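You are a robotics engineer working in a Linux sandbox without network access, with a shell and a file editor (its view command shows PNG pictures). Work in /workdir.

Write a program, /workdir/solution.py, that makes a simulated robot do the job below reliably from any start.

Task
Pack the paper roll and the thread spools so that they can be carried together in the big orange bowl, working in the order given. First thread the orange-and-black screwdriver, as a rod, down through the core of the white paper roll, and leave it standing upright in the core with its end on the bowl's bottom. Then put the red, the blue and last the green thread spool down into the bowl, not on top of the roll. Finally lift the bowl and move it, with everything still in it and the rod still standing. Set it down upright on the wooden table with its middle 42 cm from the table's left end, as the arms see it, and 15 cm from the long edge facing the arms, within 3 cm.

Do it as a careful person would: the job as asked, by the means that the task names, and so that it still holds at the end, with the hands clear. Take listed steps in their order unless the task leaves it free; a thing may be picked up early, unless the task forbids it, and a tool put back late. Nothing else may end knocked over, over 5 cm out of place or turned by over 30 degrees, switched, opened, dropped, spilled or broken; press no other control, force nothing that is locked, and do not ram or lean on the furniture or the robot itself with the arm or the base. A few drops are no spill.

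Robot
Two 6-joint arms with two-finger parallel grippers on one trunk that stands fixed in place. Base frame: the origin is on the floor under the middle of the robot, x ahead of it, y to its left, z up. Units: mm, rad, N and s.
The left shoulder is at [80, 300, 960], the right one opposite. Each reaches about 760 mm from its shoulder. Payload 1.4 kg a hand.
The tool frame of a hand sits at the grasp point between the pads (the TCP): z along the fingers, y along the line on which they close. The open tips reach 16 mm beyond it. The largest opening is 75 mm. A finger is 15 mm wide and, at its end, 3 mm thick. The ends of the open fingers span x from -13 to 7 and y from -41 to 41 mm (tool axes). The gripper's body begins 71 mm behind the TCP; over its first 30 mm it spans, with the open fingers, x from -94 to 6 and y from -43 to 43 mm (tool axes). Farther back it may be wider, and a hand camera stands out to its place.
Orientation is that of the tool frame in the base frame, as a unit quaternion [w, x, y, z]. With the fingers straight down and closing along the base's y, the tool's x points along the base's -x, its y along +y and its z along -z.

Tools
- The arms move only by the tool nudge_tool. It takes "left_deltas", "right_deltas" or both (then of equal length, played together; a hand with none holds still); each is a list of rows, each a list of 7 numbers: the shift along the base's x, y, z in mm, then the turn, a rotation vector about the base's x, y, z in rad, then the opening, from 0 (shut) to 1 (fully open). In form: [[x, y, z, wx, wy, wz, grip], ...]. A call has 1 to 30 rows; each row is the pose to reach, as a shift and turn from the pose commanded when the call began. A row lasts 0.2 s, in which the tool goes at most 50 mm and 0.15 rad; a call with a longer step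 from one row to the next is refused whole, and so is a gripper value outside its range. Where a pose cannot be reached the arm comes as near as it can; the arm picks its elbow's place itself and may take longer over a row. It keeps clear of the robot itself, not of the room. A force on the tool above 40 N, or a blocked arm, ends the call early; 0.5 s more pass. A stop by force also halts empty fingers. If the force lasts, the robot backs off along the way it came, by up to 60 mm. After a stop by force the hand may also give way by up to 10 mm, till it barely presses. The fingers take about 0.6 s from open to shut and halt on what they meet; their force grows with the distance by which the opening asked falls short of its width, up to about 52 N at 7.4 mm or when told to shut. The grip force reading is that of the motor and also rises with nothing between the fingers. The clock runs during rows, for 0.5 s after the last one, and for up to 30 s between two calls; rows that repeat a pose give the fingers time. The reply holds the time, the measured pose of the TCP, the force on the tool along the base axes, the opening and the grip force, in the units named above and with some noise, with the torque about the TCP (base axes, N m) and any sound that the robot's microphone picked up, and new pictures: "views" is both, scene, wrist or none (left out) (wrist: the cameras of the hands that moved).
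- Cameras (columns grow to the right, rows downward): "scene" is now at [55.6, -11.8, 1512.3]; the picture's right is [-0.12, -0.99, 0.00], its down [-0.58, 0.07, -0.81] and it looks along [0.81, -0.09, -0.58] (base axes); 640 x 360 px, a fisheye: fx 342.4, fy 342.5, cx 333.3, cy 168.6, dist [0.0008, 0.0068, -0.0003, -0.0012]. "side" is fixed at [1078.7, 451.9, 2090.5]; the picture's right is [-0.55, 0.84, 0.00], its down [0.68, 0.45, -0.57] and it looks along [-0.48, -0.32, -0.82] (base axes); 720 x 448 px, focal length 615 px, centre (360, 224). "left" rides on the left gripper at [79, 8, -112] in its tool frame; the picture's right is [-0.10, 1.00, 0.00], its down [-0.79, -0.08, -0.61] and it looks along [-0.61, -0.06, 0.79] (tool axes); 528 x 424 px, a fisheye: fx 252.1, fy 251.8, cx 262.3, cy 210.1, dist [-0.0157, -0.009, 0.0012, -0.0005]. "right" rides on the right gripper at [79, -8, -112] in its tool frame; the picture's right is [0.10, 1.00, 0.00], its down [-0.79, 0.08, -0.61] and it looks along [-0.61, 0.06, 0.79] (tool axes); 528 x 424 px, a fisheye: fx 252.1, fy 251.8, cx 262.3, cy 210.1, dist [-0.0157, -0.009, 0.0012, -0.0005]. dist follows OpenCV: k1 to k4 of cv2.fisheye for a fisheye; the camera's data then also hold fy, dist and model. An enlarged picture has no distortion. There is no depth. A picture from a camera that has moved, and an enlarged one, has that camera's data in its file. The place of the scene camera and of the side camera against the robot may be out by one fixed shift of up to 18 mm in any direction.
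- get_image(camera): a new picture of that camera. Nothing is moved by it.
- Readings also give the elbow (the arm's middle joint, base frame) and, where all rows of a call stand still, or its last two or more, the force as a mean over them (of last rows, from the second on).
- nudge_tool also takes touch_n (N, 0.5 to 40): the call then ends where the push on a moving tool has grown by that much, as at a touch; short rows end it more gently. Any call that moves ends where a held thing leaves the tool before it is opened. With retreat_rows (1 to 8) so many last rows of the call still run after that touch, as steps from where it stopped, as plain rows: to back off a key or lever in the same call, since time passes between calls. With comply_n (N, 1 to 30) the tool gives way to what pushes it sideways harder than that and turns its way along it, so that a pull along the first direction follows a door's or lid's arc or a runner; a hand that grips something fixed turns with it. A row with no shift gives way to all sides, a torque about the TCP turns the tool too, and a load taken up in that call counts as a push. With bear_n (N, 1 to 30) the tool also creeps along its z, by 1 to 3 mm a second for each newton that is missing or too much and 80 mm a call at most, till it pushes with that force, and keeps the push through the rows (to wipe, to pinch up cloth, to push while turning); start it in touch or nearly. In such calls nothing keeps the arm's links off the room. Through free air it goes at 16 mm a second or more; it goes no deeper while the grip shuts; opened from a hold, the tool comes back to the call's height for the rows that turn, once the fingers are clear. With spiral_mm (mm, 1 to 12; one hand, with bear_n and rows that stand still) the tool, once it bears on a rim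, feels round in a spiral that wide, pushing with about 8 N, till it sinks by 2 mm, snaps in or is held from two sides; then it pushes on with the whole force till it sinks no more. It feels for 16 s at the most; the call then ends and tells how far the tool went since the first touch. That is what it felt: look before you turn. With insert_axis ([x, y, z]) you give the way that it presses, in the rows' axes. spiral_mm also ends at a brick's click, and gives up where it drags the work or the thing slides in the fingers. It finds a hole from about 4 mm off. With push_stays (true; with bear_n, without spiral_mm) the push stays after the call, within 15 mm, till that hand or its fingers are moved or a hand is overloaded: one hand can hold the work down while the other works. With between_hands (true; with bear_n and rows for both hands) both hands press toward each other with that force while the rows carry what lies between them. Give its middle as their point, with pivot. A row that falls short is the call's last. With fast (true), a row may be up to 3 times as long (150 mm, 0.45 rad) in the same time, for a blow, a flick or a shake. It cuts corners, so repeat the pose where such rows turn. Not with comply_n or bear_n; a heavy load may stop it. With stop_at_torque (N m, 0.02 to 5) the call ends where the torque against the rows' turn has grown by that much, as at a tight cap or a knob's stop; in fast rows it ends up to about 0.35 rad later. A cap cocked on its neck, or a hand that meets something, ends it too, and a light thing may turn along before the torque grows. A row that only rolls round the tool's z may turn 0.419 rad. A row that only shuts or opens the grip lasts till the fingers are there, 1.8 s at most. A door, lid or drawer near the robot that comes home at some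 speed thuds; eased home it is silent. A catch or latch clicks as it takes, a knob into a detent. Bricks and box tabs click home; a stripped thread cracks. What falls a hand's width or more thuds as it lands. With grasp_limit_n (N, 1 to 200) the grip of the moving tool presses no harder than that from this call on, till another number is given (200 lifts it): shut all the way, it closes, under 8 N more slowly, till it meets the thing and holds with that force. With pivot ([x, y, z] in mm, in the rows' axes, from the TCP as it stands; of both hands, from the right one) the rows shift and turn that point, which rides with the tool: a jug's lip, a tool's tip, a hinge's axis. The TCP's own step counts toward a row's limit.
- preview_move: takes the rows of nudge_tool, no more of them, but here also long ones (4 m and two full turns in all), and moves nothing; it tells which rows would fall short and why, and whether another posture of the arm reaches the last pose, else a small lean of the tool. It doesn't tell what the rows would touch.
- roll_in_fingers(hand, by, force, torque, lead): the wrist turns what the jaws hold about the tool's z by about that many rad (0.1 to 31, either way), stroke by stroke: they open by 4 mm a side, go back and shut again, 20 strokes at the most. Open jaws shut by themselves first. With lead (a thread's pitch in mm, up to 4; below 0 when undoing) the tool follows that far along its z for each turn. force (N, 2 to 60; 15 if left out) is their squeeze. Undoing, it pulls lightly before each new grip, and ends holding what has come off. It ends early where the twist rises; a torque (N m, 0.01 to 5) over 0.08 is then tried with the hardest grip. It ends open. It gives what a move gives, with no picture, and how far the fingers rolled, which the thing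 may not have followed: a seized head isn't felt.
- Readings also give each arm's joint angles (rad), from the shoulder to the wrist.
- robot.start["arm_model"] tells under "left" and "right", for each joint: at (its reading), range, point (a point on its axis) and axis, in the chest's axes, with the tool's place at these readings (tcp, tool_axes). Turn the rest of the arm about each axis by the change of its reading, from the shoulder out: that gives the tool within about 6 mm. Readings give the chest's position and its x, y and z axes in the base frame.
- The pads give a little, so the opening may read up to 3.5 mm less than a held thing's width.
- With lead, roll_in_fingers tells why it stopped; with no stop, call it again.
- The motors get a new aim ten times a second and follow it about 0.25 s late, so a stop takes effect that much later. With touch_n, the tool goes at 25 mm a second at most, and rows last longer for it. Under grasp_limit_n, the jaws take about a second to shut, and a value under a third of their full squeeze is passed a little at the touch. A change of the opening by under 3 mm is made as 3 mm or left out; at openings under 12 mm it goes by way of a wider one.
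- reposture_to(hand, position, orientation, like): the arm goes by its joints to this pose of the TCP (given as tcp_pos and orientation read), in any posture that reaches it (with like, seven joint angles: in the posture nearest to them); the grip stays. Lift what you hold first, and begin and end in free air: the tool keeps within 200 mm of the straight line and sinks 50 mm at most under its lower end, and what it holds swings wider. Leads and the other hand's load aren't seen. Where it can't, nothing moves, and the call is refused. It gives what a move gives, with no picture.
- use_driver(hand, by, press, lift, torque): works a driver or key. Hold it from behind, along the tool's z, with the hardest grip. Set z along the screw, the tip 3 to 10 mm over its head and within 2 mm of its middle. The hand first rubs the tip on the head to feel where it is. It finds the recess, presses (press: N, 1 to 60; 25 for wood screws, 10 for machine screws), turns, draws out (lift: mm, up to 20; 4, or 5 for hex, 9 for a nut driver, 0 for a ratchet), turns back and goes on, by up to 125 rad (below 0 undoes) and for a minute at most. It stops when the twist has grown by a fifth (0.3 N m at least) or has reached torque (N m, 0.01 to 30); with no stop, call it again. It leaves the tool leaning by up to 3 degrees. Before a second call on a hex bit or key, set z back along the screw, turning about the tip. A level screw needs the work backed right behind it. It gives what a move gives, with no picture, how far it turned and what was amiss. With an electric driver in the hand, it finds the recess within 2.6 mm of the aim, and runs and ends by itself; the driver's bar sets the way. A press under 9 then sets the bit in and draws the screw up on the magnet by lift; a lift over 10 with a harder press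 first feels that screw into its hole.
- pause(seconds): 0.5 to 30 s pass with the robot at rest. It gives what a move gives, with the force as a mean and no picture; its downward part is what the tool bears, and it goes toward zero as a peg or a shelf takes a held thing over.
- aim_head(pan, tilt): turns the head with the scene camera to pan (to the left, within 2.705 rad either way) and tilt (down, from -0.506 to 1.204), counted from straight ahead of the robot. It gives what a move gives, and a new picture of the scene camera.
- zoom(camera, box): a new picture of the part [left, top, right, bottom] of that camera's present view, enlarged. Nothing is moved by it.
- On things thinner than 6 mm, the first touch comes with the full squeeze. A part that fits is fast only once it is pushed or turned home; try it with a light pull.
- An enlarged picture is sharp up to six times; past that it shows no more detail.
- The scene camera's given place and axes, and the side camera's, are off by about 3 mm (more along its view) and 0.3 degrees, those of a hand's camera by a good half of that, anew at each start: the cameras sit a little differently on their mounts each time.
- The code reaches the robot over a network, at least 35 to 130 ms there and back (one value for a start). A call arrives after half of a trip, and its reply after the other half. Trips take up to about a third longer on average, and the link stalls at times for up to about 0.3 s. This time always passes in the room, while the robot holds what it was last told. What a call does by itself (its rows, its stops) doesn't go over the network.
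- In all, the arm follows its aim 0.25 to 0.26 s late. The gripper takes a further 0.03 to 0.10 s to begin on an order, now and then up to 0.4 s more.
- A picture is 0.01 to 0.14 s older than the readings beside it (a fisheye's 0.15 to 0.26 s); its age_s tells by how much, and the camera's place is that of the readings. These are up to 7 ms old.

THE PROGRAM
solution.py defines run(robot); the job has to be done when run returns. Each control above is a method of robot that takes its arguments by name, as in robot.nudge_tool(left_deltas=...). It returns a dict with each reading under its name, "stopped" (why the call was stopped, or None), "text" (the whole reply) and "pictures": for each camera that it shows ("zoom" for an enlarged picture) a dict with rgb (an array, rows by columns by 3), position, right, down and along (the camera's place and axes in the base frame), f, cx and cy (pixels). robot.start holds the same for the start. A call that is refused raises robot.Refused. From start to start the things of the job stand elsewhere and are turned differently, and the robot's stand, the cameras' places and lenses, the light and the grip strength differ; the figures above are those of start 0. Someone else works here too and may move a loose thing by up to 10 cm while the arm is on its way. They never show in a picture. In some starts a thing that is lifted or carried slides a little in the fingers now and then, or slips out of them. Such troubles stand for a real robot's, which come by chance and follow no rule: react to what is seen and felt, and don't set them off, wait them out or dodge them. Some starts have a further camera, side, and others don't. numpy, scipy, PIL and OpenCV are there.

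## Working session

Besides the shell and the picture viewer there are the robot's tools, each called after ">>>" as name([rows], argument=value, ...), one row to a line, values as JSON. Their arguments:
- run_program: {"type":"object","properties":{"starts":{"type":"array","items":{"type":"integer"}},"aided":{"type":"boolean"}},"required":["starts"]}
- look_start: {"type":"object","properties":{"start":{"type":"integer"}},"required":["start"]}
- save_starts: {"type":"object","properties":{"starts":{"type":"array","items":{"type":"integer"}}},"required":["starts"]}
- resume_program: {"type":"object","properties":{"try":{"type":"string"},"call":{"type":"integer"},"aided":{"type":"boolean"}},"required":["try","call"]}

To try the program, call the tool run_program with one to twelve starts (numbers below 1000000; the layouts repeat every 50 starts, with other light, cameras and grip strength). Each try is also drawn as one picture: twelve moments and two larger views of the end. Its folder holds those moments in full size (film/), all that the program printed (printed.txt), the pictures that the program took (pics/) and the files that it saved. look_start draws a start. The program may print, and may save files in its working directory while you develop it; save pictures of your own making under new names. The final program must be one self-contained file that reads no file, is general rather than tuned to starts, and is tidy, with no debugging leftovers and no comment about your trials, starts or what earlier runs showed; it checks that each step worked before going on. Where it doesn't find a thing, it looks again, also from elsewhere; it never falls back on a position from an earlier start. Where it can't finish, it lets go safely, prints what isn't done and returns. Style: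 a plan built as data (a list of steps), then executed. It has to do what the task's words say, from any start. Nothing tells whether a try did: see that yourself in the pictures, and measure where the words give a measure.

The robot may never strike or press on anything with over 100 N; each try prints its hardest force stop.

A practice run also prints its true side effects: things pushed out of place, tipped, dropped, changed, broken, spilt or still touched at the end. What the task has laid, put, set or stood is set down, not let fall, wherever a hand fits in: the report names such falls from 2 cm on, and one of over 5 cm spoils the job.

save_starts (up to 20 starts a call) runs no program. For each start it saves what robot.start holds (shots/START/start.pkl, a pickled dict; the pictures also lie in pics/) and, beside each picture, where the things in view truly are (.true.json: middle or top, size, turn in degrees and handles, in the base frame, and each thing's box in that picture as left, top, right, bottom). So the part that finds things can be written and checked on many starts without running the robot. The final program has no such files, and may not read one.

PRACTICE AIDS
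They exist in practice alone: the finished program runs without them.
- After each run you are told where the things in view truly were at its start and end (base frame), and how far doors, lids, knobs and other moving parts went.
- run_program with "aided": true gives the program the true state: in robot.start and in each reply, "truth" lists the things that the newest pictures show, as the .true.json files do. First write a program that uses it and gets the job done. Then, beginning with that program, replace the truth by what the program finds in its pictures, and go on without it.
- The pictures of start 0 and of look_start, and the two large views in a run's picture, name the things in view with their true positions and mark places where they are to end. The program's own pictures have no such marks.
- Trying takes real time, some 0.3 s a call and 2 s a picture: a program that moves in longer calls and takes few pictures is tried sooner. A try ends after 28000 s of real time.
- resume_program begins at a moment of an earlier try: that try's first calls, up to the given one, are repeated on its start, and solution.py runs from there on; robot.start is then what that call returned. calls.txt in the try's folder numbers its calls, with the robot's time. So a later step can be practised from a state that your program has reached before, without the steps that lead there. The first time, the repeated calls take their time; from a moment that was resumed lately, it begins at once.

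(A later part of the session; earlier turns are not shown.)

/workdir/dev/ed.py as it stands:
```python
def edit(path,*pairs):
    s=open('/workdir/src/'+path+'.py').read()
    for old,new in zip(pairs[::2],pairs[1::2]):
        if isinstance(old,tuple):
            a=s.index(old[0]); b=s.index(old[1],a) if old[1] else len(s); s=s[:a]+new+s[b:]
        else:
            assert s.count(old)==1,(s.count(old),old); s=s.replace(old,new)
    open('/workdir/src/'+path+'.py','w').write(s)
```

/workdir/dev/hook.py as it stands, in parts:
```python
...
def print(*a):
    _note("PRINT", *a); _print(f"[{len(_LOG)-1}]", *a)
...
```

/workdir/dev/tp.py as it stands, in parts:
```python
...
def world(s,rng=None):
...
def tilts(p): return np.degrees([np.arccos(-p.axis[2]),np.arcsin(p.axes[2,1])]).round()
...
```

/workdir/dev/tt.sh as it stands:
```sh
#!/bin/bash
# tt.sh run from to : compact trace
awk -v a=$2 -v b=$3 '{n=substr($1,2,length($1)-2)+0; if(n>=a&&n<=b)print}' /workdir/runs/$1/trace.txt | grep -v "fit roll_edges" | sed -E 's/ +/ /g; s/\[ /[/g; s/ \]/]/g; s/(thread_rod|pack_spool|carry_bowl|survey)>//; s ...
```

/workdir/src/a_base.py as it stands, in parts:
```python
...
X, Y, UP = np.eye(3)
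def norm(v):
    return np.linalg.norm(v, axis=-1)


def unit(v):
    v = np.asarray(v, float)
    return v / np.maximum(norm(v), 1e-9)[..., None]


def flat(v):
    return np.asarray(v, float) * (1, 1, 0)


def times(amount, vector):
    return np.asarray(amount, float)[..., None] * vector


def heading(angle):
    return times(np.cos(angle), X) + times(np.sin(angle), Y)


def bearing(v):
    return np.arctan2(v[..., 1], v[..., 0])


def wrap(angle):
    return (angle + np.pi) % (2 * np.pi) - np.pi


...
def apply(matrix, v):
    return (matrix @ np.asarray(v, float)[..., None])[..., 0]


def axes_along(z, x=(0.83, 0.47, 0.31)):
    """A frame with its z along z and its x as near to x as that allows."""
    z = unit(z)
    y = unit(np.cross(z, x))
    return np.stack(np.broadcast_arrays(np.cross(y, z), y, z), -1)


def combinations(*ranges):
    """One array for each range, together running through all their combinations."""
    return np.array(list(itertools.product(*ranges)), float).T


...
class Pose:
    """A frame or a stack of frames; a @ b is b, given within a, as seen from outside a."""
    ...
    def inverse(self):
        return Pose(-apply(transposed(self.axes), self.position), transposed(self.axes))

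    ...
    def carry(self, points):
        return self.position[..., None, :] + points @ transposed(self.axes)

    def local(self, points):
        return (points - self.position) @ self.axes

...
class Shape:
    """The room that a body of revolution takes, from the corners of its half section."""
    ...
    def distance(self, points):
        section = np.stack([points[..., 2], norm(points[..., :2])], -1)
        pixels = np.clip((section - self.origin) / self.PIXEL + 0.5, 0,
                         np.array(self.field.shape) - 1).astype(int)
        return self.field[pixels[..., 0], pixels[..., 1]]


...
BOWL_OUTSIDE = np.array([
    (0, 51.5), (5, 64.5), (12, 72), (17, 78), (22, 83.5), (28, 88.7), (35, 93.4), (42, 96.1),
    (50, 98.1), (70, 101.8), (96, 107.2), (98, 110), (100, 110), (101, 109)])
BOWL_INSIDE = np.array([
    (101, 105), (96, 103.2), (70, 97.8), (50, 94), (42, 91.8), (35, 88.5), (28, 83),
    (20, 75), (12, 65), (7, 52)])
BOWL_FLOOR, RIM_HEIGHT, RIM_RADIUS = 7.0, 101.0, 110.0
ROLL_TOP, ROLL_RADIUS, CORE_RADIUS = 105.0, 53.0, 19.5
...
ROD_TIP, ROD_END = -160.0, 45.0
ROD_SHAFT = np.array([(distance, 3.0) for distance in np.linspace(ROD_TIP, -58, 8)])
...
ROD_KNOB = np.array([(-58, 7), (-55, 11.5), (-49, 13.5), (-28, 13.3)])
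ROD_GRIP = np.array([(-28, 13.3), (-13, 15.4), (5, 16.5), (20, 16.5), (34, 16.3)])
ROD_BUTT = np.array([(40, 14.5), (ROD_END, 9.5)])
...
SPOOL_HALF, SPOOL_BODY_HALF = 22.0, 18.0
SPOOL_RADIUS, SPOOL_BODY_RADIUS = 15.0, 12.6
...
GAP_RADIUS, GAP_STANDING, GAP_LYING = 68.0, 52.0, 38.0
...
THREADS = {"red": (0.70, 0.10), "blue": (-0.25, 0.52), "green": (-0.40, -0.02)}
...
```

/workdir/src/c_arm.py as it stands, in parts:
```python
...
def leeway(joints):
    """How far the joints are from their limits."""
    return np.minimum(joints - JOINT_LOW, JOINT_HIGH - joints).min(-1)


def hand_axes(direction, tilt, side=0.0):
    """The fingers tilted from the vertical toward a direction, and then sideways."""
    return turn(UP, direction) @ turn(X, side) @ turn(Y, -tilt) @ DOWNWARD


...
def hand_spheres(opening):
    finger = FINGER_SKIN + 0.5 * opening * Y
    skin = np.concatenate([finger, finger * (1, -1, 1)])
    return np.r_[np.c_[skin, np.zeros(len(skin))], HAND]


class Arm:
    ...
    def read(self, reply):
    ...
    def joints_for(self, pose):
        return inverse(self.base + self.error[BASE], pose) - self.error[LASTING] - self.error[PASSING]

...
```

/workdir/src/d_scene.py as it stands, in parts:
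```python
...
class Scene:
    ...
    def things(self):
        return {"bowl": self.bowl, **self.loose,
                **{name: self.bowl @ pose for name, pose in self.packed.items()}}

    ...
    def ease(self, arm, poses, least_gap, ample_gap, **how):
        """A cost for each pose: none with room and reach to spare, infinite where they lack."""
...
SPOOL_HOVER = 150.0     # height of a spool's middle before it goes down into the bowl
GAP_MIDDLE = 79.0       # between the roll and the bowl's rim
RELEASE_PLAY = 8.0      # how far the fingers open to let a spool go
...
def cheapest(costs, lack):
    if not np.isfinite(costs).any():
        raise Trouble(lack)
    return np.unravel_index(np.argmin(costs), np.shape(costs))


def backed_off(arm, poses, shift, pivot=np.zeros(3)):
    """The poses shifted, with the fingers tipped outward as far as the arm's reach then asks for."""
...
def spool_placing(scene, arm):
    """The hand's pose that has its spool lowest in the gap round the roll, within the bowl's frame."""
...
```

```bash
cd /workdir; (python3 dev/tp.py $(seq 0 19) > /tmp/tp1.txt 2>&1 &) ; python3 dev/tp.py $(seq 20 39) > /tmp/tp2.txt 2>&1; sleep 5; cat /tmp/tp1.txt /tmp/tp2.txt | grep "^    " | sed -E 's/\.0//g; s/  +/ /g' | awk '{print NR-1, $0}'
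```

```text
0  r 34 0 > 32 az 140 sl 0 r 72 h 60 | b 34 0 > 32 az 180 sl 0 r 72 h 60 | g 34 0 > 34 az 100 sl -0 r 70 h 62 | rim 80 [np.float64(32), np.float64(30)] 14
1  r 40 0.1 > 46 az 140 sl 0 r 72 h 74 | b 34 0 > 52 az 180 sl -11 r 74 h 84 | g 34 0 > 49 az 110 sl 23 r 74 h 86 | rim 82 [np.float64(60), np.float64(41)] 6.6
2  r 34 0 > 32 az 180 sl 0 r 72 h 60 | b 34 0 > 32 az 100 sl -0 r 72 h 60 | g 34 0 > 32 az 140 sl -0 r 70 h 58 | rim 85 [np.float64(35), np.float64(41)] 11.1
3  r 34 0 > 32 az 110 sl 0 r 70 h 58 | b 34 0 > 32 az 160 sl 0 r 70 h 58 | g 34 0 > 40 az -170 sl -11 r 72 h 74 | rim 91 [np.float64(32), np.float64(32)] 10.1
4  r 46 0.2 > 40 az 170 sl 0 r 72 h 68 | b 34 0 > 34 az 130 sl 0 r 70 h 62 | g 34 0 > 43 az 100 sl 23 r 72 h 80 | rim 71 [np.float64(52), np.float64(32)] 10.7
5  r 34 0 > 32 az 180 sl 0 r 70 h 58 | b 40 0.1 > 34 az 110 sl -0 r 72 h 64 | g 34 0 > 34 az 140 sl 0 r 74 h 68 | rim 80 [np.float64(32), np.float64(22)] 5.2
6  r 34 0 > 40 az 140 sl -0 r 72 h 72 | b 34 0 > 49 az 100 sl 11 r 74 h 82 | g 34 0 > 46 az 170 sl -11 r 74 h 80 | rim 82 [np.float64(55), np.float64(35)] 4.2
7  r 34 0 > 32 az 140 sl -0 r 70 h 58 | b 46 0.2 > 40 az 180 sl 0 r 74 h 68 | g 34 0 > 40 az 110 sl 0 r 74 h 72 | rim 95 [np.float64(41), np.float64(35)] 9.4
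8  r 46 0.2 > 40 az 100 sl -0 r 72 h 68 | b 40 0.1 > 34 az -170 sl 0 r 70 h 60 | g 34 0 > 32 az 150 sl -0 r 72 h 60 | rim 85 [np.float64(38), np.float64(41)] 9.6
9  r 34 0 > 37 az 130 sl 0 r 70 h 66 | b 34 0 > 40 az 160 sl 0 r 72 h 72 | g 34 0 > 43 az 100 sl 23 r 72 h 80 | rim 77 [np.float64(49), np.float64(41)] 2.3
10  r 34 0 > 32 az 110 sl -0 r 72 h 60 | b 34 0 > 32 az 160 sl 0 r 70 h 58 | g 34 0 > 40 az -170 sl -11 r 72 h 74 | rim 91 [np.float64(35), np.float64(32)] 8.9
11  r 46 0.2 > 40 az 110 sl -0 r 72 h 68 | b 34 0 > 32 az 160 sl 0 r 70 h 58 | g 34 0 > 40 az -170 sl -11 r 72 h 74 | rim 90 [np.float64(38), np.float64(49)] 3.6
12  r 52 0.3 > 43 az 120 sl -0 r 72 h 68 | b 34 0 > 40 az 160 sl -11 r 70 h 72 | g 34 0 > 49 az 90 sl 23 r 74 h 86 | rim 71 [np.float64(52), np.float64(22)] 6
13  r 40 0.1 > 34 az 140 sl 0 r 72 h 64 | b 34 0 > 40 az 170 sl 0 r 72 h 72 | g 34 0 > 43 az 110 sl 0 r 72 h 74 | rim 95 [np.float64(44), np.float64(44)] 6.2
14  r 34 0 > 32 az 100 sl 0 r 72 h 60 | b 34 0 > 32 az -170 sl 0 r 70 h 58 | g 34 0 > 32 az 140 sl 0 r 70 h 58 | rim 80 [np.float64(30), np.float64(41)] 10.4
15  r 40 0.1 > 34 az 170 sl 0 r 72 h 64 | b 34 0 > 32 az 110 sl -0 r 72 h 60 | g 34 0 > 32 az 140 sl 0 r 74 h 68 | rim 79 [np.float64(38), np.float64(22)] 7.5
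16  r 34 0 > 32 az 150 sl -0 r 70 h 58 | b 34 0 > 40 az 120 sl -0 r 72 h 72 | g 34 0 > 40 az 180 sl 0 r 72 h 72 | rim 101 [np.float64(44), np.float64(69)] 2.6
17  r 34 0 > 34 az 130 sl -0 r 70 h 62 | b 34 0 > 40 az 160 sl 0 r 72 h 72 | g 34 0 > 40 az 100 sl 11 r 72 h 74 | rim 83 [np.float64(46), np.float64(27)] 2.3
18  r 34 0 > 32 az 170 sl 0 r 70 h 58 | b 34 0.1 > 32 az 120 sl -0 r 72 h 60 | g 34 0 > 40 az 90 sl 11 r 72 h 74 | rim 73 [np.float64(41), np.float64(30)] 7.6
19  r 34 0 > 32 az 160 sl 0 r 70 h 58 | b 34 0 > 34 az 120 sl -0 r 70 h 62 | g 34 0 > 43 az -170 sl -11 r 72 h 76 | rim 102 [np.float64(38), np.float64(52)] 6.6
20  r 34 0 > 32 az 150 sl 0 r 72 h 60 | b 34 0 > 34 az 110 sl -0 r 70 h 62 | g 34 0 > 40 az 180 sl -11 r 72 h 76 | rim 85 [np.float64(38), np.float64(24)] 4.3
21  r 40 0.2 > 34 az 170 sl 0 r 72 h 64 | b 34 0 > 32 az 110 sl 0 r 70 h 58 | g 34 0 > 32 az 140 sl 0 r 74 h 68 | rim 91 [np.float64(35), np.float64(32)] 9.7
22  r 34 0 > 32 az 130 sl 0 r 72 h 60 | b 34 0 > 32 az 180 sl 0 r 72 h 60 | g 34 0 > 34 az 90 sl 0 r 70 h 62 | rim 74 [np.float64(35), np.float64(30)] 12.8
23  r 46 0.2 > 40 az 110 sl 0 r 72 h 68 | b 46 0.2 > 37 az 160 sl 0 r 72 h 64 | g 34 0 > 43 az -170 sl -11 r 72 h 76 | rim 83 [np.float64(44), np.float64(35)] 8.5
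24  r 46 0.2 > 40 az 120 sl -0 r 72 h 68 | b 34 0 > 40 az 150 sl 0 r 74 h 72 | g 34 0 > 46 az 90 sl 23 r 74 h 84 | rim 77 [np.float64(52), np.float64(22)] 5.6
25  r 34 0 > 32 az -170 sl 0 r 72 h 60 | b 34 0 > 32 az 120 sl -0 r 70 h 58 | g 34 0 > 34 az 160 sl 0 r 74 h 68 | rim 97 [np.float64(30), np.float64(32)] 14.8
26  r 40 0.1 > 40 az 140 sl 0 r 70 h 68 | b 34 0 > 43 az 110 sl 23 r 72 h 80 | g 34 0 > 46 az 170 sl -11 r 74 h 80 | rim 82 [np.float64(55), np.float64(35)] 4.5
27  r 34 0 > 32 az 160 sl 0 r 70 h 58 | b 46 0.2 > 40 az 110 sl 0 r 72 h 68 | g 34 0 > 43 az -170 sl -11 r 72 h 76 | rim 71 [np.float64(49), np.float64(30)] 3.2
28  r 34 0 > 32 az 130 sl -0 r 72 h 60 | b 46 0.2 > 40 az 180 sl 0 r 72 h 68 | g 34 0 > 43 az 100 sl 11 r 72 h 76 | rim 83 [np.float64(44), np.float64(49)] 8.5
29  r 40 0.1 > 37 az 150 sl 0 r 72 h 66 | b 34 0 > 40 az 120 sl -0 r 72 h 72 | g 34 0 > 46 az 180 sl -11 r 74 h 80 | rim 88 [np.float64(49), np.float64(30)] 7.8
30  r 46 0.2 > 40 az 170 sl 0 r 72 h 68 | b 34 0 > 34 az 130 sl 0 r 70 h 62 | g 34 0 > 43 az 100 sl 11 r 72 h 76 | rim 83 [np.float64(46), np.float64(41)] 6.7
31  r 34 0 > 40 az 140 sl -0 r 72 h 72 | b 52 0.3 > 49 az 180 sl -11 r 72 h 76 | g 34 0 > 43 az 110 sl 23 r 72 h 80 | rim 82 [np.float64(55), np.float64(35)] 5.6
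32  r 46 0.2 > 40 az -160 sl -0 r 72 h 68 | b 34 0 > 32 az 110 sl 0 r 72 h 60 | g 34 0 > 32 az 150 sl 0 r 70 h 58 | rim 91 [np.float64(35), np.float64(49)] 10.1
33  r 34 0 > 32 az 110 sl 0 r 72 h 60 | b 34 0 > 32 az 170 sl 0 r 70 h 58 | g 34 0 > 34 az 140 sl 0 r 74 h 68 | rim 85 [np.float64(38), np.float64(30)] 4.2
34  r 34 0 > 32 az 150 sl -0 r 72 h 60 | b 57 0.4 > 49 az 110 sl 0 r 72 h 72 | g 34 0 > 37 az 180 sl 0 r 72 h 68 | rim 95 [np.float64(41), np.float64(49)] 8.5
35  r 34 0.1 > 32 az 150 sl 0 r 72 h 60 | b 34 0 > 37 az 110 sl 11 r 70 h 70 | g 34 0 > 40 az 180 sl -11 r 72 h 74 | rim 95 [np.float64(41), np.float64(38)] 5.8
36  r 34 0 > 40 az 140 sl 0 r 72 h 72 | b 34 0 > 46 az 110 sl 11 r 74 h 80 | g 34 0 > 46 az 170 sl -11 r 74 h 80 | rim 88 [np.float64(52), np.float64(35)] 3.9
37  r 34 0 > 32 az 120 sl -0 r 72 h 60 | b 34 0 > 32 az 170 sl 0 r 70 h 58 | g 34 0 > 43 az -160 sl -23 r 72 h 80 | rim 90 [np.float64(38), np.float64(35)] 6.9
38  r 34 0 > 37 az 130 sl 0 r 72 h 68 | b 34 0 > 40 az 160 sl 0 r 72 h 72 | g 34 0 > 43 az 100 sl 23 r 72 h 80 | rim 77 [np.float64(52), np.float64(41)] 4.8
39  r 34 0 > 32 az 140 sl 0 r 72 h 60 | b 34 0 > 32 az 180 sl 0 r 70 h 58 | g 34 0 > 34 az 100 sl -0 r 72 h 64 | rim 80 [np.float64(32), np.float64(30)] 11.2
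```

```bash
cd /workdir; cat > /tmp/e.py <<'EOF'
import sys; sys.path.insert(0,'dev')
from ed import edit
edit('d_scene', ('def spool_placing','def rim_grasps'), '''def spool_placing(scene, arm, hold):
    """The hand's pose that has a spool lowest in the gap round the roll, within the bowl's frame.

    The spots nearest to the arm are filled first, so that no spool has to go between two others.
    """
    aside, slant, tilt, radius = combinations(
        np.linspace(-1.7, 1.7, 35), (-0.4, -0.2, 0.0, 0.2, 0.4), np.arange(0.45, 1.05, 0.04),
        (69.5, 71.0, 73.0, 76.0))
    around = bearing(arm.base - scene.bowl.position) + aside
    axes = hand_axes(around + np.pi + slant, tilt)
    poses = Pose(scene.bowl.position + times(radius, heading(around)) - apply(axes, hold.position), axes)
    skin, hand = hold.carry(SPOOL.skin), hand_spheres(2 * SPOOL_RADIUS + RELEASE_PLAY)
    heights, hand_gaps = np.full((2, len(aside)), np.inf)
    sinking = np.flatnonzero(leeway(arm.joints_for(poses + 65 * UP)) > 0.04)
    for height in np.arange(96, GAP_STANDING - 16, -2):
        lowered = poses[sinking] + height * UP
        gaps = (scene.distance(lowered.carry(hand[:, :3])) - hand[:, 3]).min(-1)
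        fits = (gaps > 2) & (scene.distance(lowered.carry(skin)).min(-1) > 1)
        sinking = sinking[fits]
        heights[sinking], hand_gaps[sinking] = height, gaps[fits]
    costs = heights - 0.5 * np.minimum(hand_gaps, 5) + 4 * abs(aside)
    best = np.argsort(costs)[:min(400, np.isfinite(costs).sum())]
    placings, costs = poses[best] + times(heights[best], UP), costs[best]
    ways = way_into_gap(scene, arm, placings, hold)
    costs += 3 * scene.ease(arm, ways[:, :3], 3, 7, opening=2 * SPOOL_RADIUS).max(1)
    costs += 3 * scene.ease(arm, ways[:, 3:], 0.5, 1, opening=2 * SPOOL_RADIUS).max(1)
    return scene.bowl.inverse @ placings[cheapest(costs, "the hand finds no room in the bowl")]


''',
('def way_into_gap','def spool_placing'), '''def way_into_gap(scene, arm, placing, hold):
    """Stages from above down to a placing, which keep to the gap's middle as long as they can."""
    placing = Pose(placing.position[..., None, :], placing.axes[..., None, :, :])
    spool = (placing @ hold).position - scene.bowl.position
    rises = (SPOOL_HOVER - spool[..., 2]) * (1, 0.7, 0.45, 0.25, 0.1, 0)
    outward = np.minimum(GAP_MIDDLE - norm(spool[..., :2]), 0.3 * rises)
    return backed_off(arm, placing, times(rises, UP) + times(outward, unit(flat(spool))), hold.position)


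''',
'''        gaps += [SHAPES[name].distance(pose.local(points))
                 for name, pose in self.things.items() if name not in ignore]''',
'''        for name, pose in self.things.items():
            if name not in ignore:
                doubt = PACKED_DOUBT if name in THREADS and name in self.packed else 0.0
                gaps.append(SHAPES[name].distance(pose.local(points)) - doubt)''',
'''CLUTTER_HEIGHT = 220.0''','''PACKED_DOUBT = 4.0      # and so does a spool down in the bowl
CLUTTER_HEIGHT = 220.0''')
edit('a_base', ('SHAPES = {',None), '''SPOOL = Shape([(-SPOOL_HALF, 0), (-SPOOL_HALF, SPOOL_RADIUS), (0, SPOOL_RADIUS),
               (SPOOL_HALF, SPOOL_RADIUS), (SPOOL_HALF, 0)])
SHAPES = {
    "bowl": Shape([(0, 0), *BOWL_OUTSIDE, *BOWL_INSIDE, (BOWL_FLOOR, 0)]),
    "roll": Shape([(BOWL_FLOOR, CORE_RADIUS), (BOWL_FLOOR, ROLL_RADIUS),
                   (ROLL_TOP, ROLL_RADIUS), (ROLL_TOP, CORE_RADIUS)]),
    "screwdriver": Shape([(ROD_TIP, 0), *ROD_SHAFT, *ROD_KNOB, *ROD_GRIP, *ROD_BUTT, (ROD_END, 0)]),
    **dict.fromkeys(THREADS, SPOOL),
}


''')
edit('b_vision','SHAPES["red"].skin','SPOOL.skin')
EOF
python3 /tmp/e.py; cat > dev/ts.py <<'EOF'
import sys; sys.argv,args=sys.argv[:1],sys.argv[1:]
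exec(open('dev/tp.py').read())
for s in map(int,args):
  for g,px,pz in ((0.6,-4,3),(0.75,-4,3),(0.9,-4,3),(1.05,-4,3),(0.75,-1.5,3),(0.9,-1.5,3),(0.75,-1.5,7)):
    sc=world(s,np.random.default_rng(s)); L,R=sc.arms; t0=time.time()
    ax=unit(UP+0.17*heading(1.)); sc.packed['screwdriver']=Pose(7*UP+160*ax,axes_along(ax))
    A=hand_axes(0.,g); hold=Pose(19*UP-A@np.array([px,0,pz]),A).inverse@Pose(np.zeros(3))
    print(s,round(norm(flat(sc.bowl.position-L.base))),g,px,pz,end=': ')
    for c in THREADS:
        b=spool_placing(sc,L,hold); sp=b@hold; print(int(tilts(b)[0]),'az',int(np.degrees(bearing(sp.position))),'sl',int(np.degrees(wrap(bearing(b.axis)-bearing(-sp.position)))),'h',int(sp.position[2].round()),end=' | ')
        sc.packed[c]=Pose(68*unit(flat(sp.position))+51*UP)
    print(round(time.time()-t0,1))
EOF
python3 dev/ts.py 1 9 > /tmp/a & python3 dev/ts.py 13 0; wait; cat /tmp/a
```

```text
13 631 0.6 -4 3: 33 az 140 sl 0 h 60 | 40 az 112 sl 0 h 74 | 40 az 169 sl 0 h 74 | 3.0
13 631 0.75 -4 3: 35 az 140 sl 0 h 64 | 42 az 175 sl 0 h 70 | 42 az 106 sl 0 h 70 | 3.7
13 631 0.9 -4 3: 42 az 140 sl 0 h 68 | 51 az -178 sl 0 h 72 | 51 az 100 sl 0 h 72 | 4.0
13 631 1.05 -4 3: 51 az 140 sl 0 h 74 | 51 az -178 sl 0 h 74 | 51 az 100 sl 0 h 74 | 3.5
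13 631 0.75 -1.5 3: 40 az 140 sl 0 h 62 | 44 az -178 sl -11 h 70 | 44 az 100 sl 11 h 70 | 3.7
13 631 0.9 -1.5 3: 42 az 140 sl 0 h 66 | 51 az -178 sl 0 h 70 | 51 az 100 sl 0 h 70 | 4.0
13 631 0.75 -1.5 7: 40 az 140 sl 0 h 62 | 44 az 175 sl 0 h 68 | 44 az 106 sl 0 h 68 | 4.2
0 530 0.6 -4 3: 30 az 146 sl 0 h 58 | 30 az -168 sl 0 h 58 | 40 az 111 sl 0 h 70 | 6.4
0 530 0.75 -4 3: 35 az 146 sl 0 h 64 | 35 az -173 sl 0 h 64 | 42 az 111 sl 0 h 70 | 7.6
0 530 0.9 -4 3: 42 az 146 sl 0 h 68 | 42 az -173 sl 0 h 68 | 44 az 105 sl 0 h 70 | 7.4
0 530 1.05 -4 3: 51 az 146 sl 0 h 74 | 51 az -173 sl 0 h 74 | 51 az 105 sl 0 h 74 | 6.1
0 530 0.75 -1.5 3: 40 az 146 sl 0 h 62 | 40 az -173 sl 0 h 62 | 44 az 105 sl 0 h 68 | 7.9
0 530 0.9 -1.5 3: 42 az 146 sl 0 h 66 | 42 az -173 sl 0 h 66 | 44 az 105 sl 0 h 68 | 7.6
0 530 0.75 -1.5 7: 37 az 146 sl 0 h 62 | 40 az -173 sl 0 h 62 | 42 az 111 sl 0 h 64 | 9.8
1 681 0.6 -4 3: 42 az 144 sl 0 h 72 | 46 az 172 sl -22 h 82 | 46 az 115 sl 22 h 82 | 1.4
1 681 0.75 -4 3: 44 az 138 sl 0 h 70 | 49 az 166 sl 0 h 76 | 49 az 109 sl 22 h 82 | 1.8
1 681 0.9 -4 3: 44 az 144 sl 0 h 70 | 53 az 172 sl 0 h 78 | 53 az 115 sl 0 h 78 | 2.3
1 681 1.05 -4 3: 51 az 144 sl 0 h 74 | 56 az 172 sl 0 h 76 | 56 az 115 sl 0 h 76 | 2.3
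1 681 0.75 -1.5 3: 44 az 144 sl 0 h 68 | 46 az 115 sl 22 h 76 | 46 az 172 sl -22 h 76 | 2.0
1 681 0.9 -1.5 3: 46 az 144 sl 0 h 68 | 51 az 172 sl -11 h 76 | 51 az 115 sl 11 h 76 | 2.2
1 681 0.75 -1.5 7: 44 az 144 sl 0 h 68 | 46 az 115 sl 22 h 76 | 46 az 172 sl -22 h 76 | 2.0
9 642 0.6 -4 3: 35 az 139 sl 0 h 62 | 42 az 174 sl -11 h 76 | 42 az 105 sl 11 h 76 | 2.4
9 642 0.75 -4 3: 40 az 145 sl 0 h 66 | 44 az 111 sl 0 h 72 | 46 az 179 sl -11 h 76 | 3.3
9 642 0.9 -4 3: 42 az 145 sl 0 h 68 | 51 az 105 sl 0 h 72 | 51 az 179 sl -11 h 76 | 3.8
9 642 1.05 -4 3: 51 az 139 sl 0 h 74 | 56 az 111 sl 0 h 76 | 56 az 168 sl 0 h 76 | 3.3
9 642 0.75 -1.5 3: 40 az 139 sl 0 h 62 | 44 az 174 sl -11 h 72 | 44 az 105 sl 11 h 72 | 3.6
9 642 0.9 -1.5 3: 42 az 139 sl 0 h 66 | 49 az 174 sl 0 h 72 | 49 az 105 sl 0 h 72 | 4.0
9 642 0.75 -1.5 7: 40 az 139 sl 0 h 62 | 44 az 174 sl -11 h 70 | 44 az 105 sl 11 h 70 | 4.1
```

```bash
cd /workdir; grep -n "PRINT" runs/010_start3/trace.txt; dev/tt.sh 010_start3 160 215 230
```

```text
57:[35] PRINT stand the screwdriver in the roll's core: the screwdriver is no longer where it was
241:[161] PRINT put the green spool into the bowl: something is in the way
263:[174] PRINT put the green spool into the bowl: something is in the way
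336:[218] PRINT carry the bowl to its place: the right arm can't reach there
405:[260] PRINT Done.
[160] attempt>put_in_gap>descend l:5 p[453. -18.3 1003.9] F[2. -1.8 6.5] w28.5 miss [0.8 -3.5 14.5] 
[161] attempt>put_in_gap>descend l:3 p[452.6 -18.7 1005.2] F[-5.7 4.3 -1.5] w28.5 miss [-0.4 -0.4 -8.1] 
[161] PRINT put the green spool into the bowl: something is in the way
[162] attempt>recover l:6 p[451.6 -15. 1034.3] F[-4. 2.2 -2.1] w28.5 miss [-1. 3.6 -10.9] 
[163] attempt>recover l:6 p[452.2 -16.1 1065.7] F[5.5 -4.3 3.3] w28.5 miss [0.5 -0.7 -7.5] 
[164] attempt>stand_aside>travel l:17 p[399.2 345.7 1082.2] F[3.5 0.4 2.2] w28.5 
[165] attempt>stand_aside>look_around>find_bowl>bowl_near zoom scene 
[165] fit edges 0.55 moved [2.8 -2.3 -0.] at [509. -84.9 903.2]
[165] fit edges 0.55 moved [-0. -0. -0.] at [509. -84.9 903.2]
[166] attempt>stand_aside>look_around>rod_stands zoom scene 
[166] fit handle_edges 0.56 moved [-3.3 1.3 -0.3] at [539.1 -83.1 1064.3]
[166] fit handle_edges 0.54 moved [2.3 2.1 0.1] at [534. -82.3 1068.7]
[166] fit handle_edges 0.22 moved [1.7 4.4 0.1] at [512.4 -80. 1070.2]
[167] attempt>put_in_gap>travel l:17 p[448.1 -14.3 1064.6] F[-3.8 3.9 -3.1] w28.5 
[168] attempt>put_in_gap>sight_bowl get_image left 
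[168] fit edges 0.80 moved [-0.7 0. 0.7] at [508.8 -84.9 903.5]
[169] attempt>put_in_gap zoom left 
[169] fit spool_edges 0.92 moved [-0.1 -0.3 -0.] at [454.6 -26. 1054.3]
[170] attempt>put_in_gap>descend l:5 p[452.3 -13.9 1043.1] F[-7.1 4.6 -4.3] w28.5 miss [0. -0.4 3.9] 
[171] attempt>put_in_gap>descend l:5 p[453.9 -14.9 1015.7] F[-0.1 -0.7 1.5] w28.5 miss [1.2 -1.1 -3.2] 
[172] attempt>put_in_gap>descend l:4 p[453.2 -15.6 1005.5] F[4.9 -3.8 4.6] w28.5 miss [0.5 -1.8 3.6] 
[173] attempt>put_in_gap>descend l:4 p[454.4 -17.8 998.2] F[1.4 -1.6 3.7] w28.5 miss [-0.1 -1.9 9.] 
[174] attempt>put_in_gap>descend l:2 p[454.1 -17.9 998.] F[-6. 3.8 -2.5] w28.5 miss [-0.3 -0.1 -5.6] 
[174] PRINT put the green spool into the bowl: something is in the way
[175] attempt>recover l:6 p[454. -15.4 1026.3] F[-1.2 0.2 -0.9] w28.5 miss [-0.2 2.3 -11.6] 
[176] attempt>recover l:6 p[453.5 -14. 1065.5] F[2.6 -1.9 0.6] w28.5 miss [-0.6 1.6 0.1] 
[177] attempt>stand_aside>travel l:17 p[399.9 342. 1080.3] F[4.3 0.6 2.5] w28.5 
[178] attempt>stand_aside>look_around>find_bowl>bowl_near zoom scene 
[178] fit edges 0.53 moved [3.1 0.1 0.] at [512.1 -84.8 903.2]
[178] fit edges 0.54 moved [-0. 0. 0.] at [512.1 -84.8 903.2]
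[179] attempt>stand_aside>look_around>rod_stands zoom scene 
[179] fit handle_edges 0.39 moved [-2.6 -0.2 -0.3] at [542.9 -84.5 1064.3]
[179] fit handle_edges 0.48 moved [2.9 -0.1 0.2] at [537.8 -84.4 1068.8]
[179] fit handle_edges 0.20 moved [4.2 2.4 0.3] at [518. -81.9 1070.4]
[180] attempt>put_in_gap>travel l:17 p[450.5 -13.4 1066.6] F[-0.7 0.6 0.3] w28.5 
[181] attempt>put_in_gap>sight_bowl get_image left 
[181] fit edges 0.78 moved [-0.4 -0.1 0.3] at [512.1 -84.9 903.3]
[182] attempt>put_in_gap zoom left 
[182] fit spool_edges 0.91 moved [0.3 -0.2 -0.3] at [457.8 -25.3 1056.3]
[183] attempt>put_in_gap>descend l:6 p[455.7 -13.8 1040.7] F[-9.4 4.9 -5.3] w28.5 miss [0.8 -0.7 1.2] 
[184] attempt>put_in_gap>descend l:5 p[455.4 -14. 1019.9] F[-4.5 3.1 -2.7] w28.5 miss [-0.3 -0.3 0.5] 
[185] attempt>put_in_gap>descend l:4 p[455.9 -13.8 1002.] F[-5.5 2.4 -2.4] w28.5 miss [-0.2 0.3 -1.2] 
[186] attempt>put_in_gap>descend l:3 p[459.2 -17.9 996.6] F[4.3 -3.7 5.4] w28.5 miss [1.2 -1.7 6.2] 
[187] attempt>put_in_gap>descend l:4 p[461.4 -19.9 985.2] F[-2.3 1.6 -0.7] w28.5 miss [1.7 -1.8 3.3] 
[188] attempt>put_in_gap>fingers l:2 p[460.4 -19.4 984.] F[-2.7 2.3 -0.1] w36.5 
[189] attempt>put_in_gap l:7 p[454.3 -11.5 1010.9] F[-5.7 3. -3.8] w36.5 miss [-1.3 2.2 -9.] 
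[190] attempt>put_in_gap l:5 p[455.9 -14.3 1056.2] F[0.5 -0.1 -0.9] w36.5 miss [1.7 -1.8 -7.6] 
[191] attempt>spool_lies_in_bowl>look_from>travel l:17 p[403.4 -14.6 1065.9] F[0.6 0.8 -1.1] w36.5 
[192] attempt>spool_lies_in_bowl>sight_bowl get_image left 
[192] fit edges 0.67 moved [0.7 -4.6 1.2] at [512.2 -85. 903.2]
[193] attempt>spool_lies_in_bowl zoom left 
[193] fit caps_edges 0.83 moved [3. -3.4 5.2] at [471.4 -36.2 960.4]
[193] fit caps_edges 0.80 moved [3.6 4. -3.4] at [451.8 -57.6 951.8]
[194] attempt>look_around>park>travel l:30 p[306.8 506.9 1066.3] F[3.9 3.3 4.7] w36.5 
[195] attempt>look_around>park>travel l:9 p[247.7 536.3 1063.4] F[2.6 0.8 1.6] w36.5 
[196] attempt>look_around>find_bowl>bowl_near zoom scene 
[196] fit edges 0.54 moved [3. -4.1 -0.] at [515.1 -89. 903.2]
[196] fit edges 0.54 moved [0. -0. -0.] at [515.1 -89. 903.2]
[197] attempt>look_around>rod_stands zoom scene 
[197] fit handle_edges 0.46 moved [-2.1 -1.3 -0.2] at [546.4 -89.8 1064.4]
[197] fit handle_edges 0.37 moved [2.5 -0.1 0.1] at [540.3 -88.6 1068.7]
[197] fit handle_edges 0.28 moved [2.5 4.4 0.1] at [519.2 -84. 1070.3]
[198] attempt>take_bowl>travel l:29 p[534.8 22.5 1036.7] F[1.5 0.3 0.7] w36.5 
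[199] attempt>take_bowl>travel r:20 p[487.3 -194.1 1045.5] F[-3.1 -0.7 -1.2] w35.7 
[200] attempt>take_bowl>sight_bowl get_image left 
[200] fit edges 0.54 moved [-1.7 1.7 0.4] at [515. -88.9 903.3]
[201] attempt>take_bowl>sight_bowl get_image right 
[201] fit edges 0.67 moved [-1.6 0.4 0.8] at [515.1 -88.9 903.3]
[202] attempt>take_bowl>descend l:4 p[535.2 22.7 1021.8] F[3.1 -1.4 2.3] w36.5 r:4 p[490.8 -191.2 1025.] F[3.6 0.6 2.1] w35.7 miss [0.3 -0.4 4.5] [1.5 0.6 -0.8] 
[203] attempt>take_bowl>descend l:5 p[534.2 21.2 991.4] F[9.3 -5.5 3.6] w36.5 r:5 p[490.5 -190.3 1005.1] F[4.4 0.8 2.2] w35.7 miss [-0.2 0.5 -8.3] [0.7 -0.9 -2.9] 
[204] attempt>take_bowl>descend l:3 p[534.4 19.3 983.5] F[6.7 -2.8 2.5] w36.5 r:3 p[490.5 -186.8 995.4] F[4.2 1.3 1.4] w35.7 miss [0.3 0.5 -2.2] [0.3 0.6 1.3] 
[205] attempt>take_bowl>descend l:3 p[533.4 16.7 979.4] F[6.1 -2.9 2.2] w36.5 r:3 p[490.5 -186.2 984.5] F[4.3 0.6 0.1] w35.7 miss [-0.5 -1.1 1.6] [0.1 0.1 -1.7] 
[206] attempt>take_bowl>fingers l:2 p[535.7 20. 977.3] F[8.7 0.4 1.3] w7.6 r:2 p[489. -179.7 988.3] F[0.7 -1.6 -0.9] w4.9 
[207] attempt>move_bowl l:8 p[527. 20. 1002.4] F[-5.8 5.7 -5.8] w5.3 r:8 p[483.3 -186.6 1010.8] F[-2.2 -2.3 -4.5] w4.2 miss [-8.5 -0.3 -11.4] [-5.8 -6.9 -13.3] 
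[208] attempt>move_bowl zoom scene 
[209] attempt>move_bowl get_image left 
[210] attempt>move_bowl get_image right 
[210] fit edges 0.68 moved [0.8 17.8 -9.3] at [505.7 -73.7 913.3]
[210] fit edges 0.72 moved [-0.5 -0.1 0.6] at [505.3 -73.9 913.9]
[210] fit edges 0.66 moved [0.1 0.2 0.1] at [505.3 -73.7 914.]
[211] attempt>move_bowl l:9 p[529.5 15.5 1031.6] F[-6.2 5.1 -2.5] w5.3 r:9 p[484.9 -190.5 1050.6] F[-5.5 -3.2 -7.9] w4.2 miss [2.3 -4.4 18.] [1.6 -3.9 -0.9] 
[212] attempt>move_bowl zoom scene 
[213] attempt>move_bowl get_image left 
[214] attempt>move_bowl get_image right 
[214] fit edges 0.69 moved [3.9 -2.8 -3.3] at [512.7 -83.7 945.5]
[214] fit edges 0.69 moved [-1.6 0.1 1.6] at [511.1 -83.6 947.1]
[214] fit edges 0.37 moved [-0. 0.2 0.2] at [511.1 -83.4 947.2]
[215] attempt>move_bowl l:10 p[527.6 87.2 1015.6] F[5.6 0.2 3.8] w5.7 r:10 p[484.2 -115.9 1047.3] F[-5.3 -5.3 -8.6] w4.2 miss [1. -6.8 1.5] [1.6 -6.6 -5.1] 
```

```bash
cd /workdir; dev/tt.sh 010_start1 166 202 230 | grep -v "zoom\|get_image"
```

```text
[166] fit caps_edges 0.88 moved [-2.7 -0.6 -1.4] at [538.1 -99.2 955.]
[166] fit caps_edges 0.79 moved [-3.2 -3.4 -3.7] at [582.3 -38.2 952.8]
[166] fit caps_edges 0.68 moved [-2.1 -3.5 -1.3] at [554.6 -58.4 955.1]
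[167] attempt>look_around>park>travel l:29 p[246.4 538.9 1065.3] F[2.2 3.5 2.2] w37.1 
[168] fit edges 0.65 moved [0.1 0. 0.] at [608.9 -98.6 904.4]
[168] fit edges 0.65 moved [-0. -0. -0.] at [608.9 -98.6 904.4]
[169] fit handle_edges 0.61 moved [1.7 -1.5 0.1] at [628.4 -87.6 1070.]
[169] fit handle_edges 0.26 moved [-0.4 -5.1 0.1] at [635. -84.9 1066.]
[169] fit handle_edges 0.20 moved [-0.1 -5.3 0.1] at [616.1 -83.8 1070.]
[170] attempt>take_bowl>travel l:30 p[614. 19.3 1062.9] F[-11.1 6.1 -5.7] w37.1 
[171] attempt>take_bowl>travel l:2 p[613.2 6.3 1065.4] F[4.2 -2. 3.4] w37.1 
[172] attempt>take_bowl>travel r:24 p[616.7 -205.3 1047.8] F[-7.3 -1.1 -3.1] w35.7 
[173] fit edges 0.81 moved [-0.6 2.4 -0.7] at [608.9 -98.5 904.5]
[174] fit edges 0.79 moved [0.2 2. 5.7] at [608.9 -98.6 904.7]
[175] attempt>take_bowl>descend l:5 p[614.2 8.5 1044.1] F[0.3 0.4 1.9] w37.1 r:5 p[616.8 -199.6 1027.6] F[7.9 1.4 2.7] w35.7 miss [-1.8 -0.9 3.6] [0.6 1.3 -7.2] 
[176] attempt>take_bowl>descend l:5 p[617.1 7.2 1014.3] F[4.6 -4.5 2.2] w37.1 r:5 p[616.4 -199. 1015.6] F[7. 0.9 2.1] w35.7 miss [0.6 0.5 -8.2] [0.4 -0.6 -1.6] 
[177] attempt>take_bowl>descend l:3 p[616.9 5.1 1001.8] F[2.6 -1.4 1.2] w37.1 r:3 p[615. -196.2 1003.9] F[7.1 1. 1.5] w35.7 miss [0.2 0.5 -6.8] [-0.8 0.2 0.4] 
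[178] attempt>take_bowl>descend l:3 p[617.4 4.4 1001.8] F[-0.1 0.9 -0.8] w37.1 r:3 p[616.9 -194.1 1001.7] F[3.6 0.2 1.5] w35.7 miss [0.8 0.9 0.9] [1.2 1.2 6.1] 
[179] attempt>take_bowl>fingers l:2 p[618.8 3. 1003.3] F[6.2 -0.6 1.8] w9.5 r:2 p[617. -192.6 1002.7] F[-1.1 -4.1 0.4] w6.8 
[180] attempt>move_bowl l:8 p[611.8 5.1 1031.6] F[-4.2 7. -4.9] w9.2 r:8 p[609.3 -190.6 1029.9] F[-7.4 -6. -5.3] w6.1 miss [-6.7 2.1 -7.4] [-8.2 2. -8.2] 
[183] fit edges 0.70 moved [3.8 2.2 -0.6] at [600.1 -93.6 932.2]
[183] fit edges 0.24 moved [-1.3 0.3 1.1] at [598.8 -93.3 933.3]
[183] fit edges 0.66 moved [-2.2 0.5 1.9] at [597.9 -93.1 934.1]
[184] attempt>move_bowl l:9 p[588.5 68.2 1028.5] F[5.7 0.6 -1.6] w9.2 r:9 p[587.2 -125.8 1030.1] F[1.3 -5.9 -3.3] w5.8 miss [-0.3 -0. -8.7] [1.1 -0.6 -7.3] 
[187] fit edges 0.72 moved [0.9 -1.5 -1.4] at [574.2 -31.5 931.3]
[187] fit edges 0.27 moved [-0.7 0.2 0.6] at [573.5 -31.4 931.9]
[187] fit edges 0.56 moved [-2.8 0.3 2.3] at [571.4 -31.2 933.6]
[188] attempt>move_bowl l:9 p[569. 131.6 1040.1] F[5.7 2. -0.4] w9.2 r:9 p[565.8 -61. 1045.1] F[-6. -9.9 -5.] w5.8 miss [-0.2 -1.8 3.5] [-1.7 -2.1 7.4] 
[191] fit edges 0.72 moved [2.2 -0.4 -0.9] at [554.9 30.3 945.7]
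[191] fit edges 0.28 moved [-0.2 0. 0.2] at [554.7 30.3 945.9]
[191] fit edges 0.62 moved [-0.9 -0.1 1.] at [554. 30.2 946.7]
[192] attempt>put_bowl_down>descend l:10 p[567.4 137.5 1013.] F[4.8 1.9 -1.7] w9.2 r:10 p[564.4 -55.1 1015.6] F[5.9 -3.1 2.5] w5.8 miss [-1. 2.5 -3.4] [-0.2 2.3 -1.6] 
[193] attempt>put_bowl_down>descend l:4 p[567.9 136.4 1008.4] F[3.8 4.3 -0.8] w9.2 r:4 p[565.6 -55.4 1011.2] F[6.4 -1.2 1.6] w5.8 miss [-0.6 1.4 1.] [1. 2. 2.9] 
[194] attempt>put_bowl_down>descend l:4 p[570. 135.3 1002.6] F[4.2 3.8 0.] w8.8 r:4 p[567.3 -56.9 1005.8] F[6.1 -2.3 2.1] w5.8 miss [1.6 0.3 1.] [2.9 0.6 3.2] 
[195] attempt>put_bowl_down>descend l:4 p[570.2 135.2 1002.3] F[2.7 3.7 0.1] w8.8 r:4 p[567.6 -56.8 1004.3] F[-0.1 -3.5 1.8] w5.8 miss [1.8 0.2 5.7] [3.2 0.7 6.7] 
[196] attempt>put_bowl_down>release>fingers l:2 p[570. 130.8 1003.5] F[0.4 0.3 -2.3] w36.0 r:2 p[571.1 -61.8 1006.1] F[0.3 -0.3 0.6] w36.0 
[197] attempt>put_bowl_down>release l:9 p[572.2 141. 1070.1] F[0.3 -1. -3.] w36.0 r:9 p[566.9 -72.2 1061.9] F[-11.7 -4.4 -7.] w36.0 miss [3.2 0.4 7.] [-4.8 -2. -3.5] 
[198] attempt>look_around>park>travel l:25 p[247.7 536.8 1065.4] F[0.7 1.2 1.1] w36.0 
[199] attempt>look_around>park>travel r:28 p[250. -534.9 1055.2] F[2.5 -2. 2.5] w36.0 
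[200] fit edges 0.61 moved [10.5 4.7 -0.] at [567.9 39.1 904.4]
[200] fit edges 0.65 moved [0.1 0.4 -0.] at [568. 39.5 904.4]
[201] fit handle_edges 0.63 moved [0. -3.3 -0.1] at [586.6 47.3 1069.8]
[201] fit handle_edges 0.24 moved [-2.9 -3.3 -0.3] at [592.3 53.7 1065.7]
[201] fit handle_edges 0.20 moved [-1.6 4.7 -0.1] at [568. 43. 1071.4]
[201] PRINT carry the bowl to its place: the bowl is not at its place
[202] attempt>look_around>park>travel l:2 p[245.7 535.1 1061.7] F[2.6 1.6 3.1] w36.0 
```

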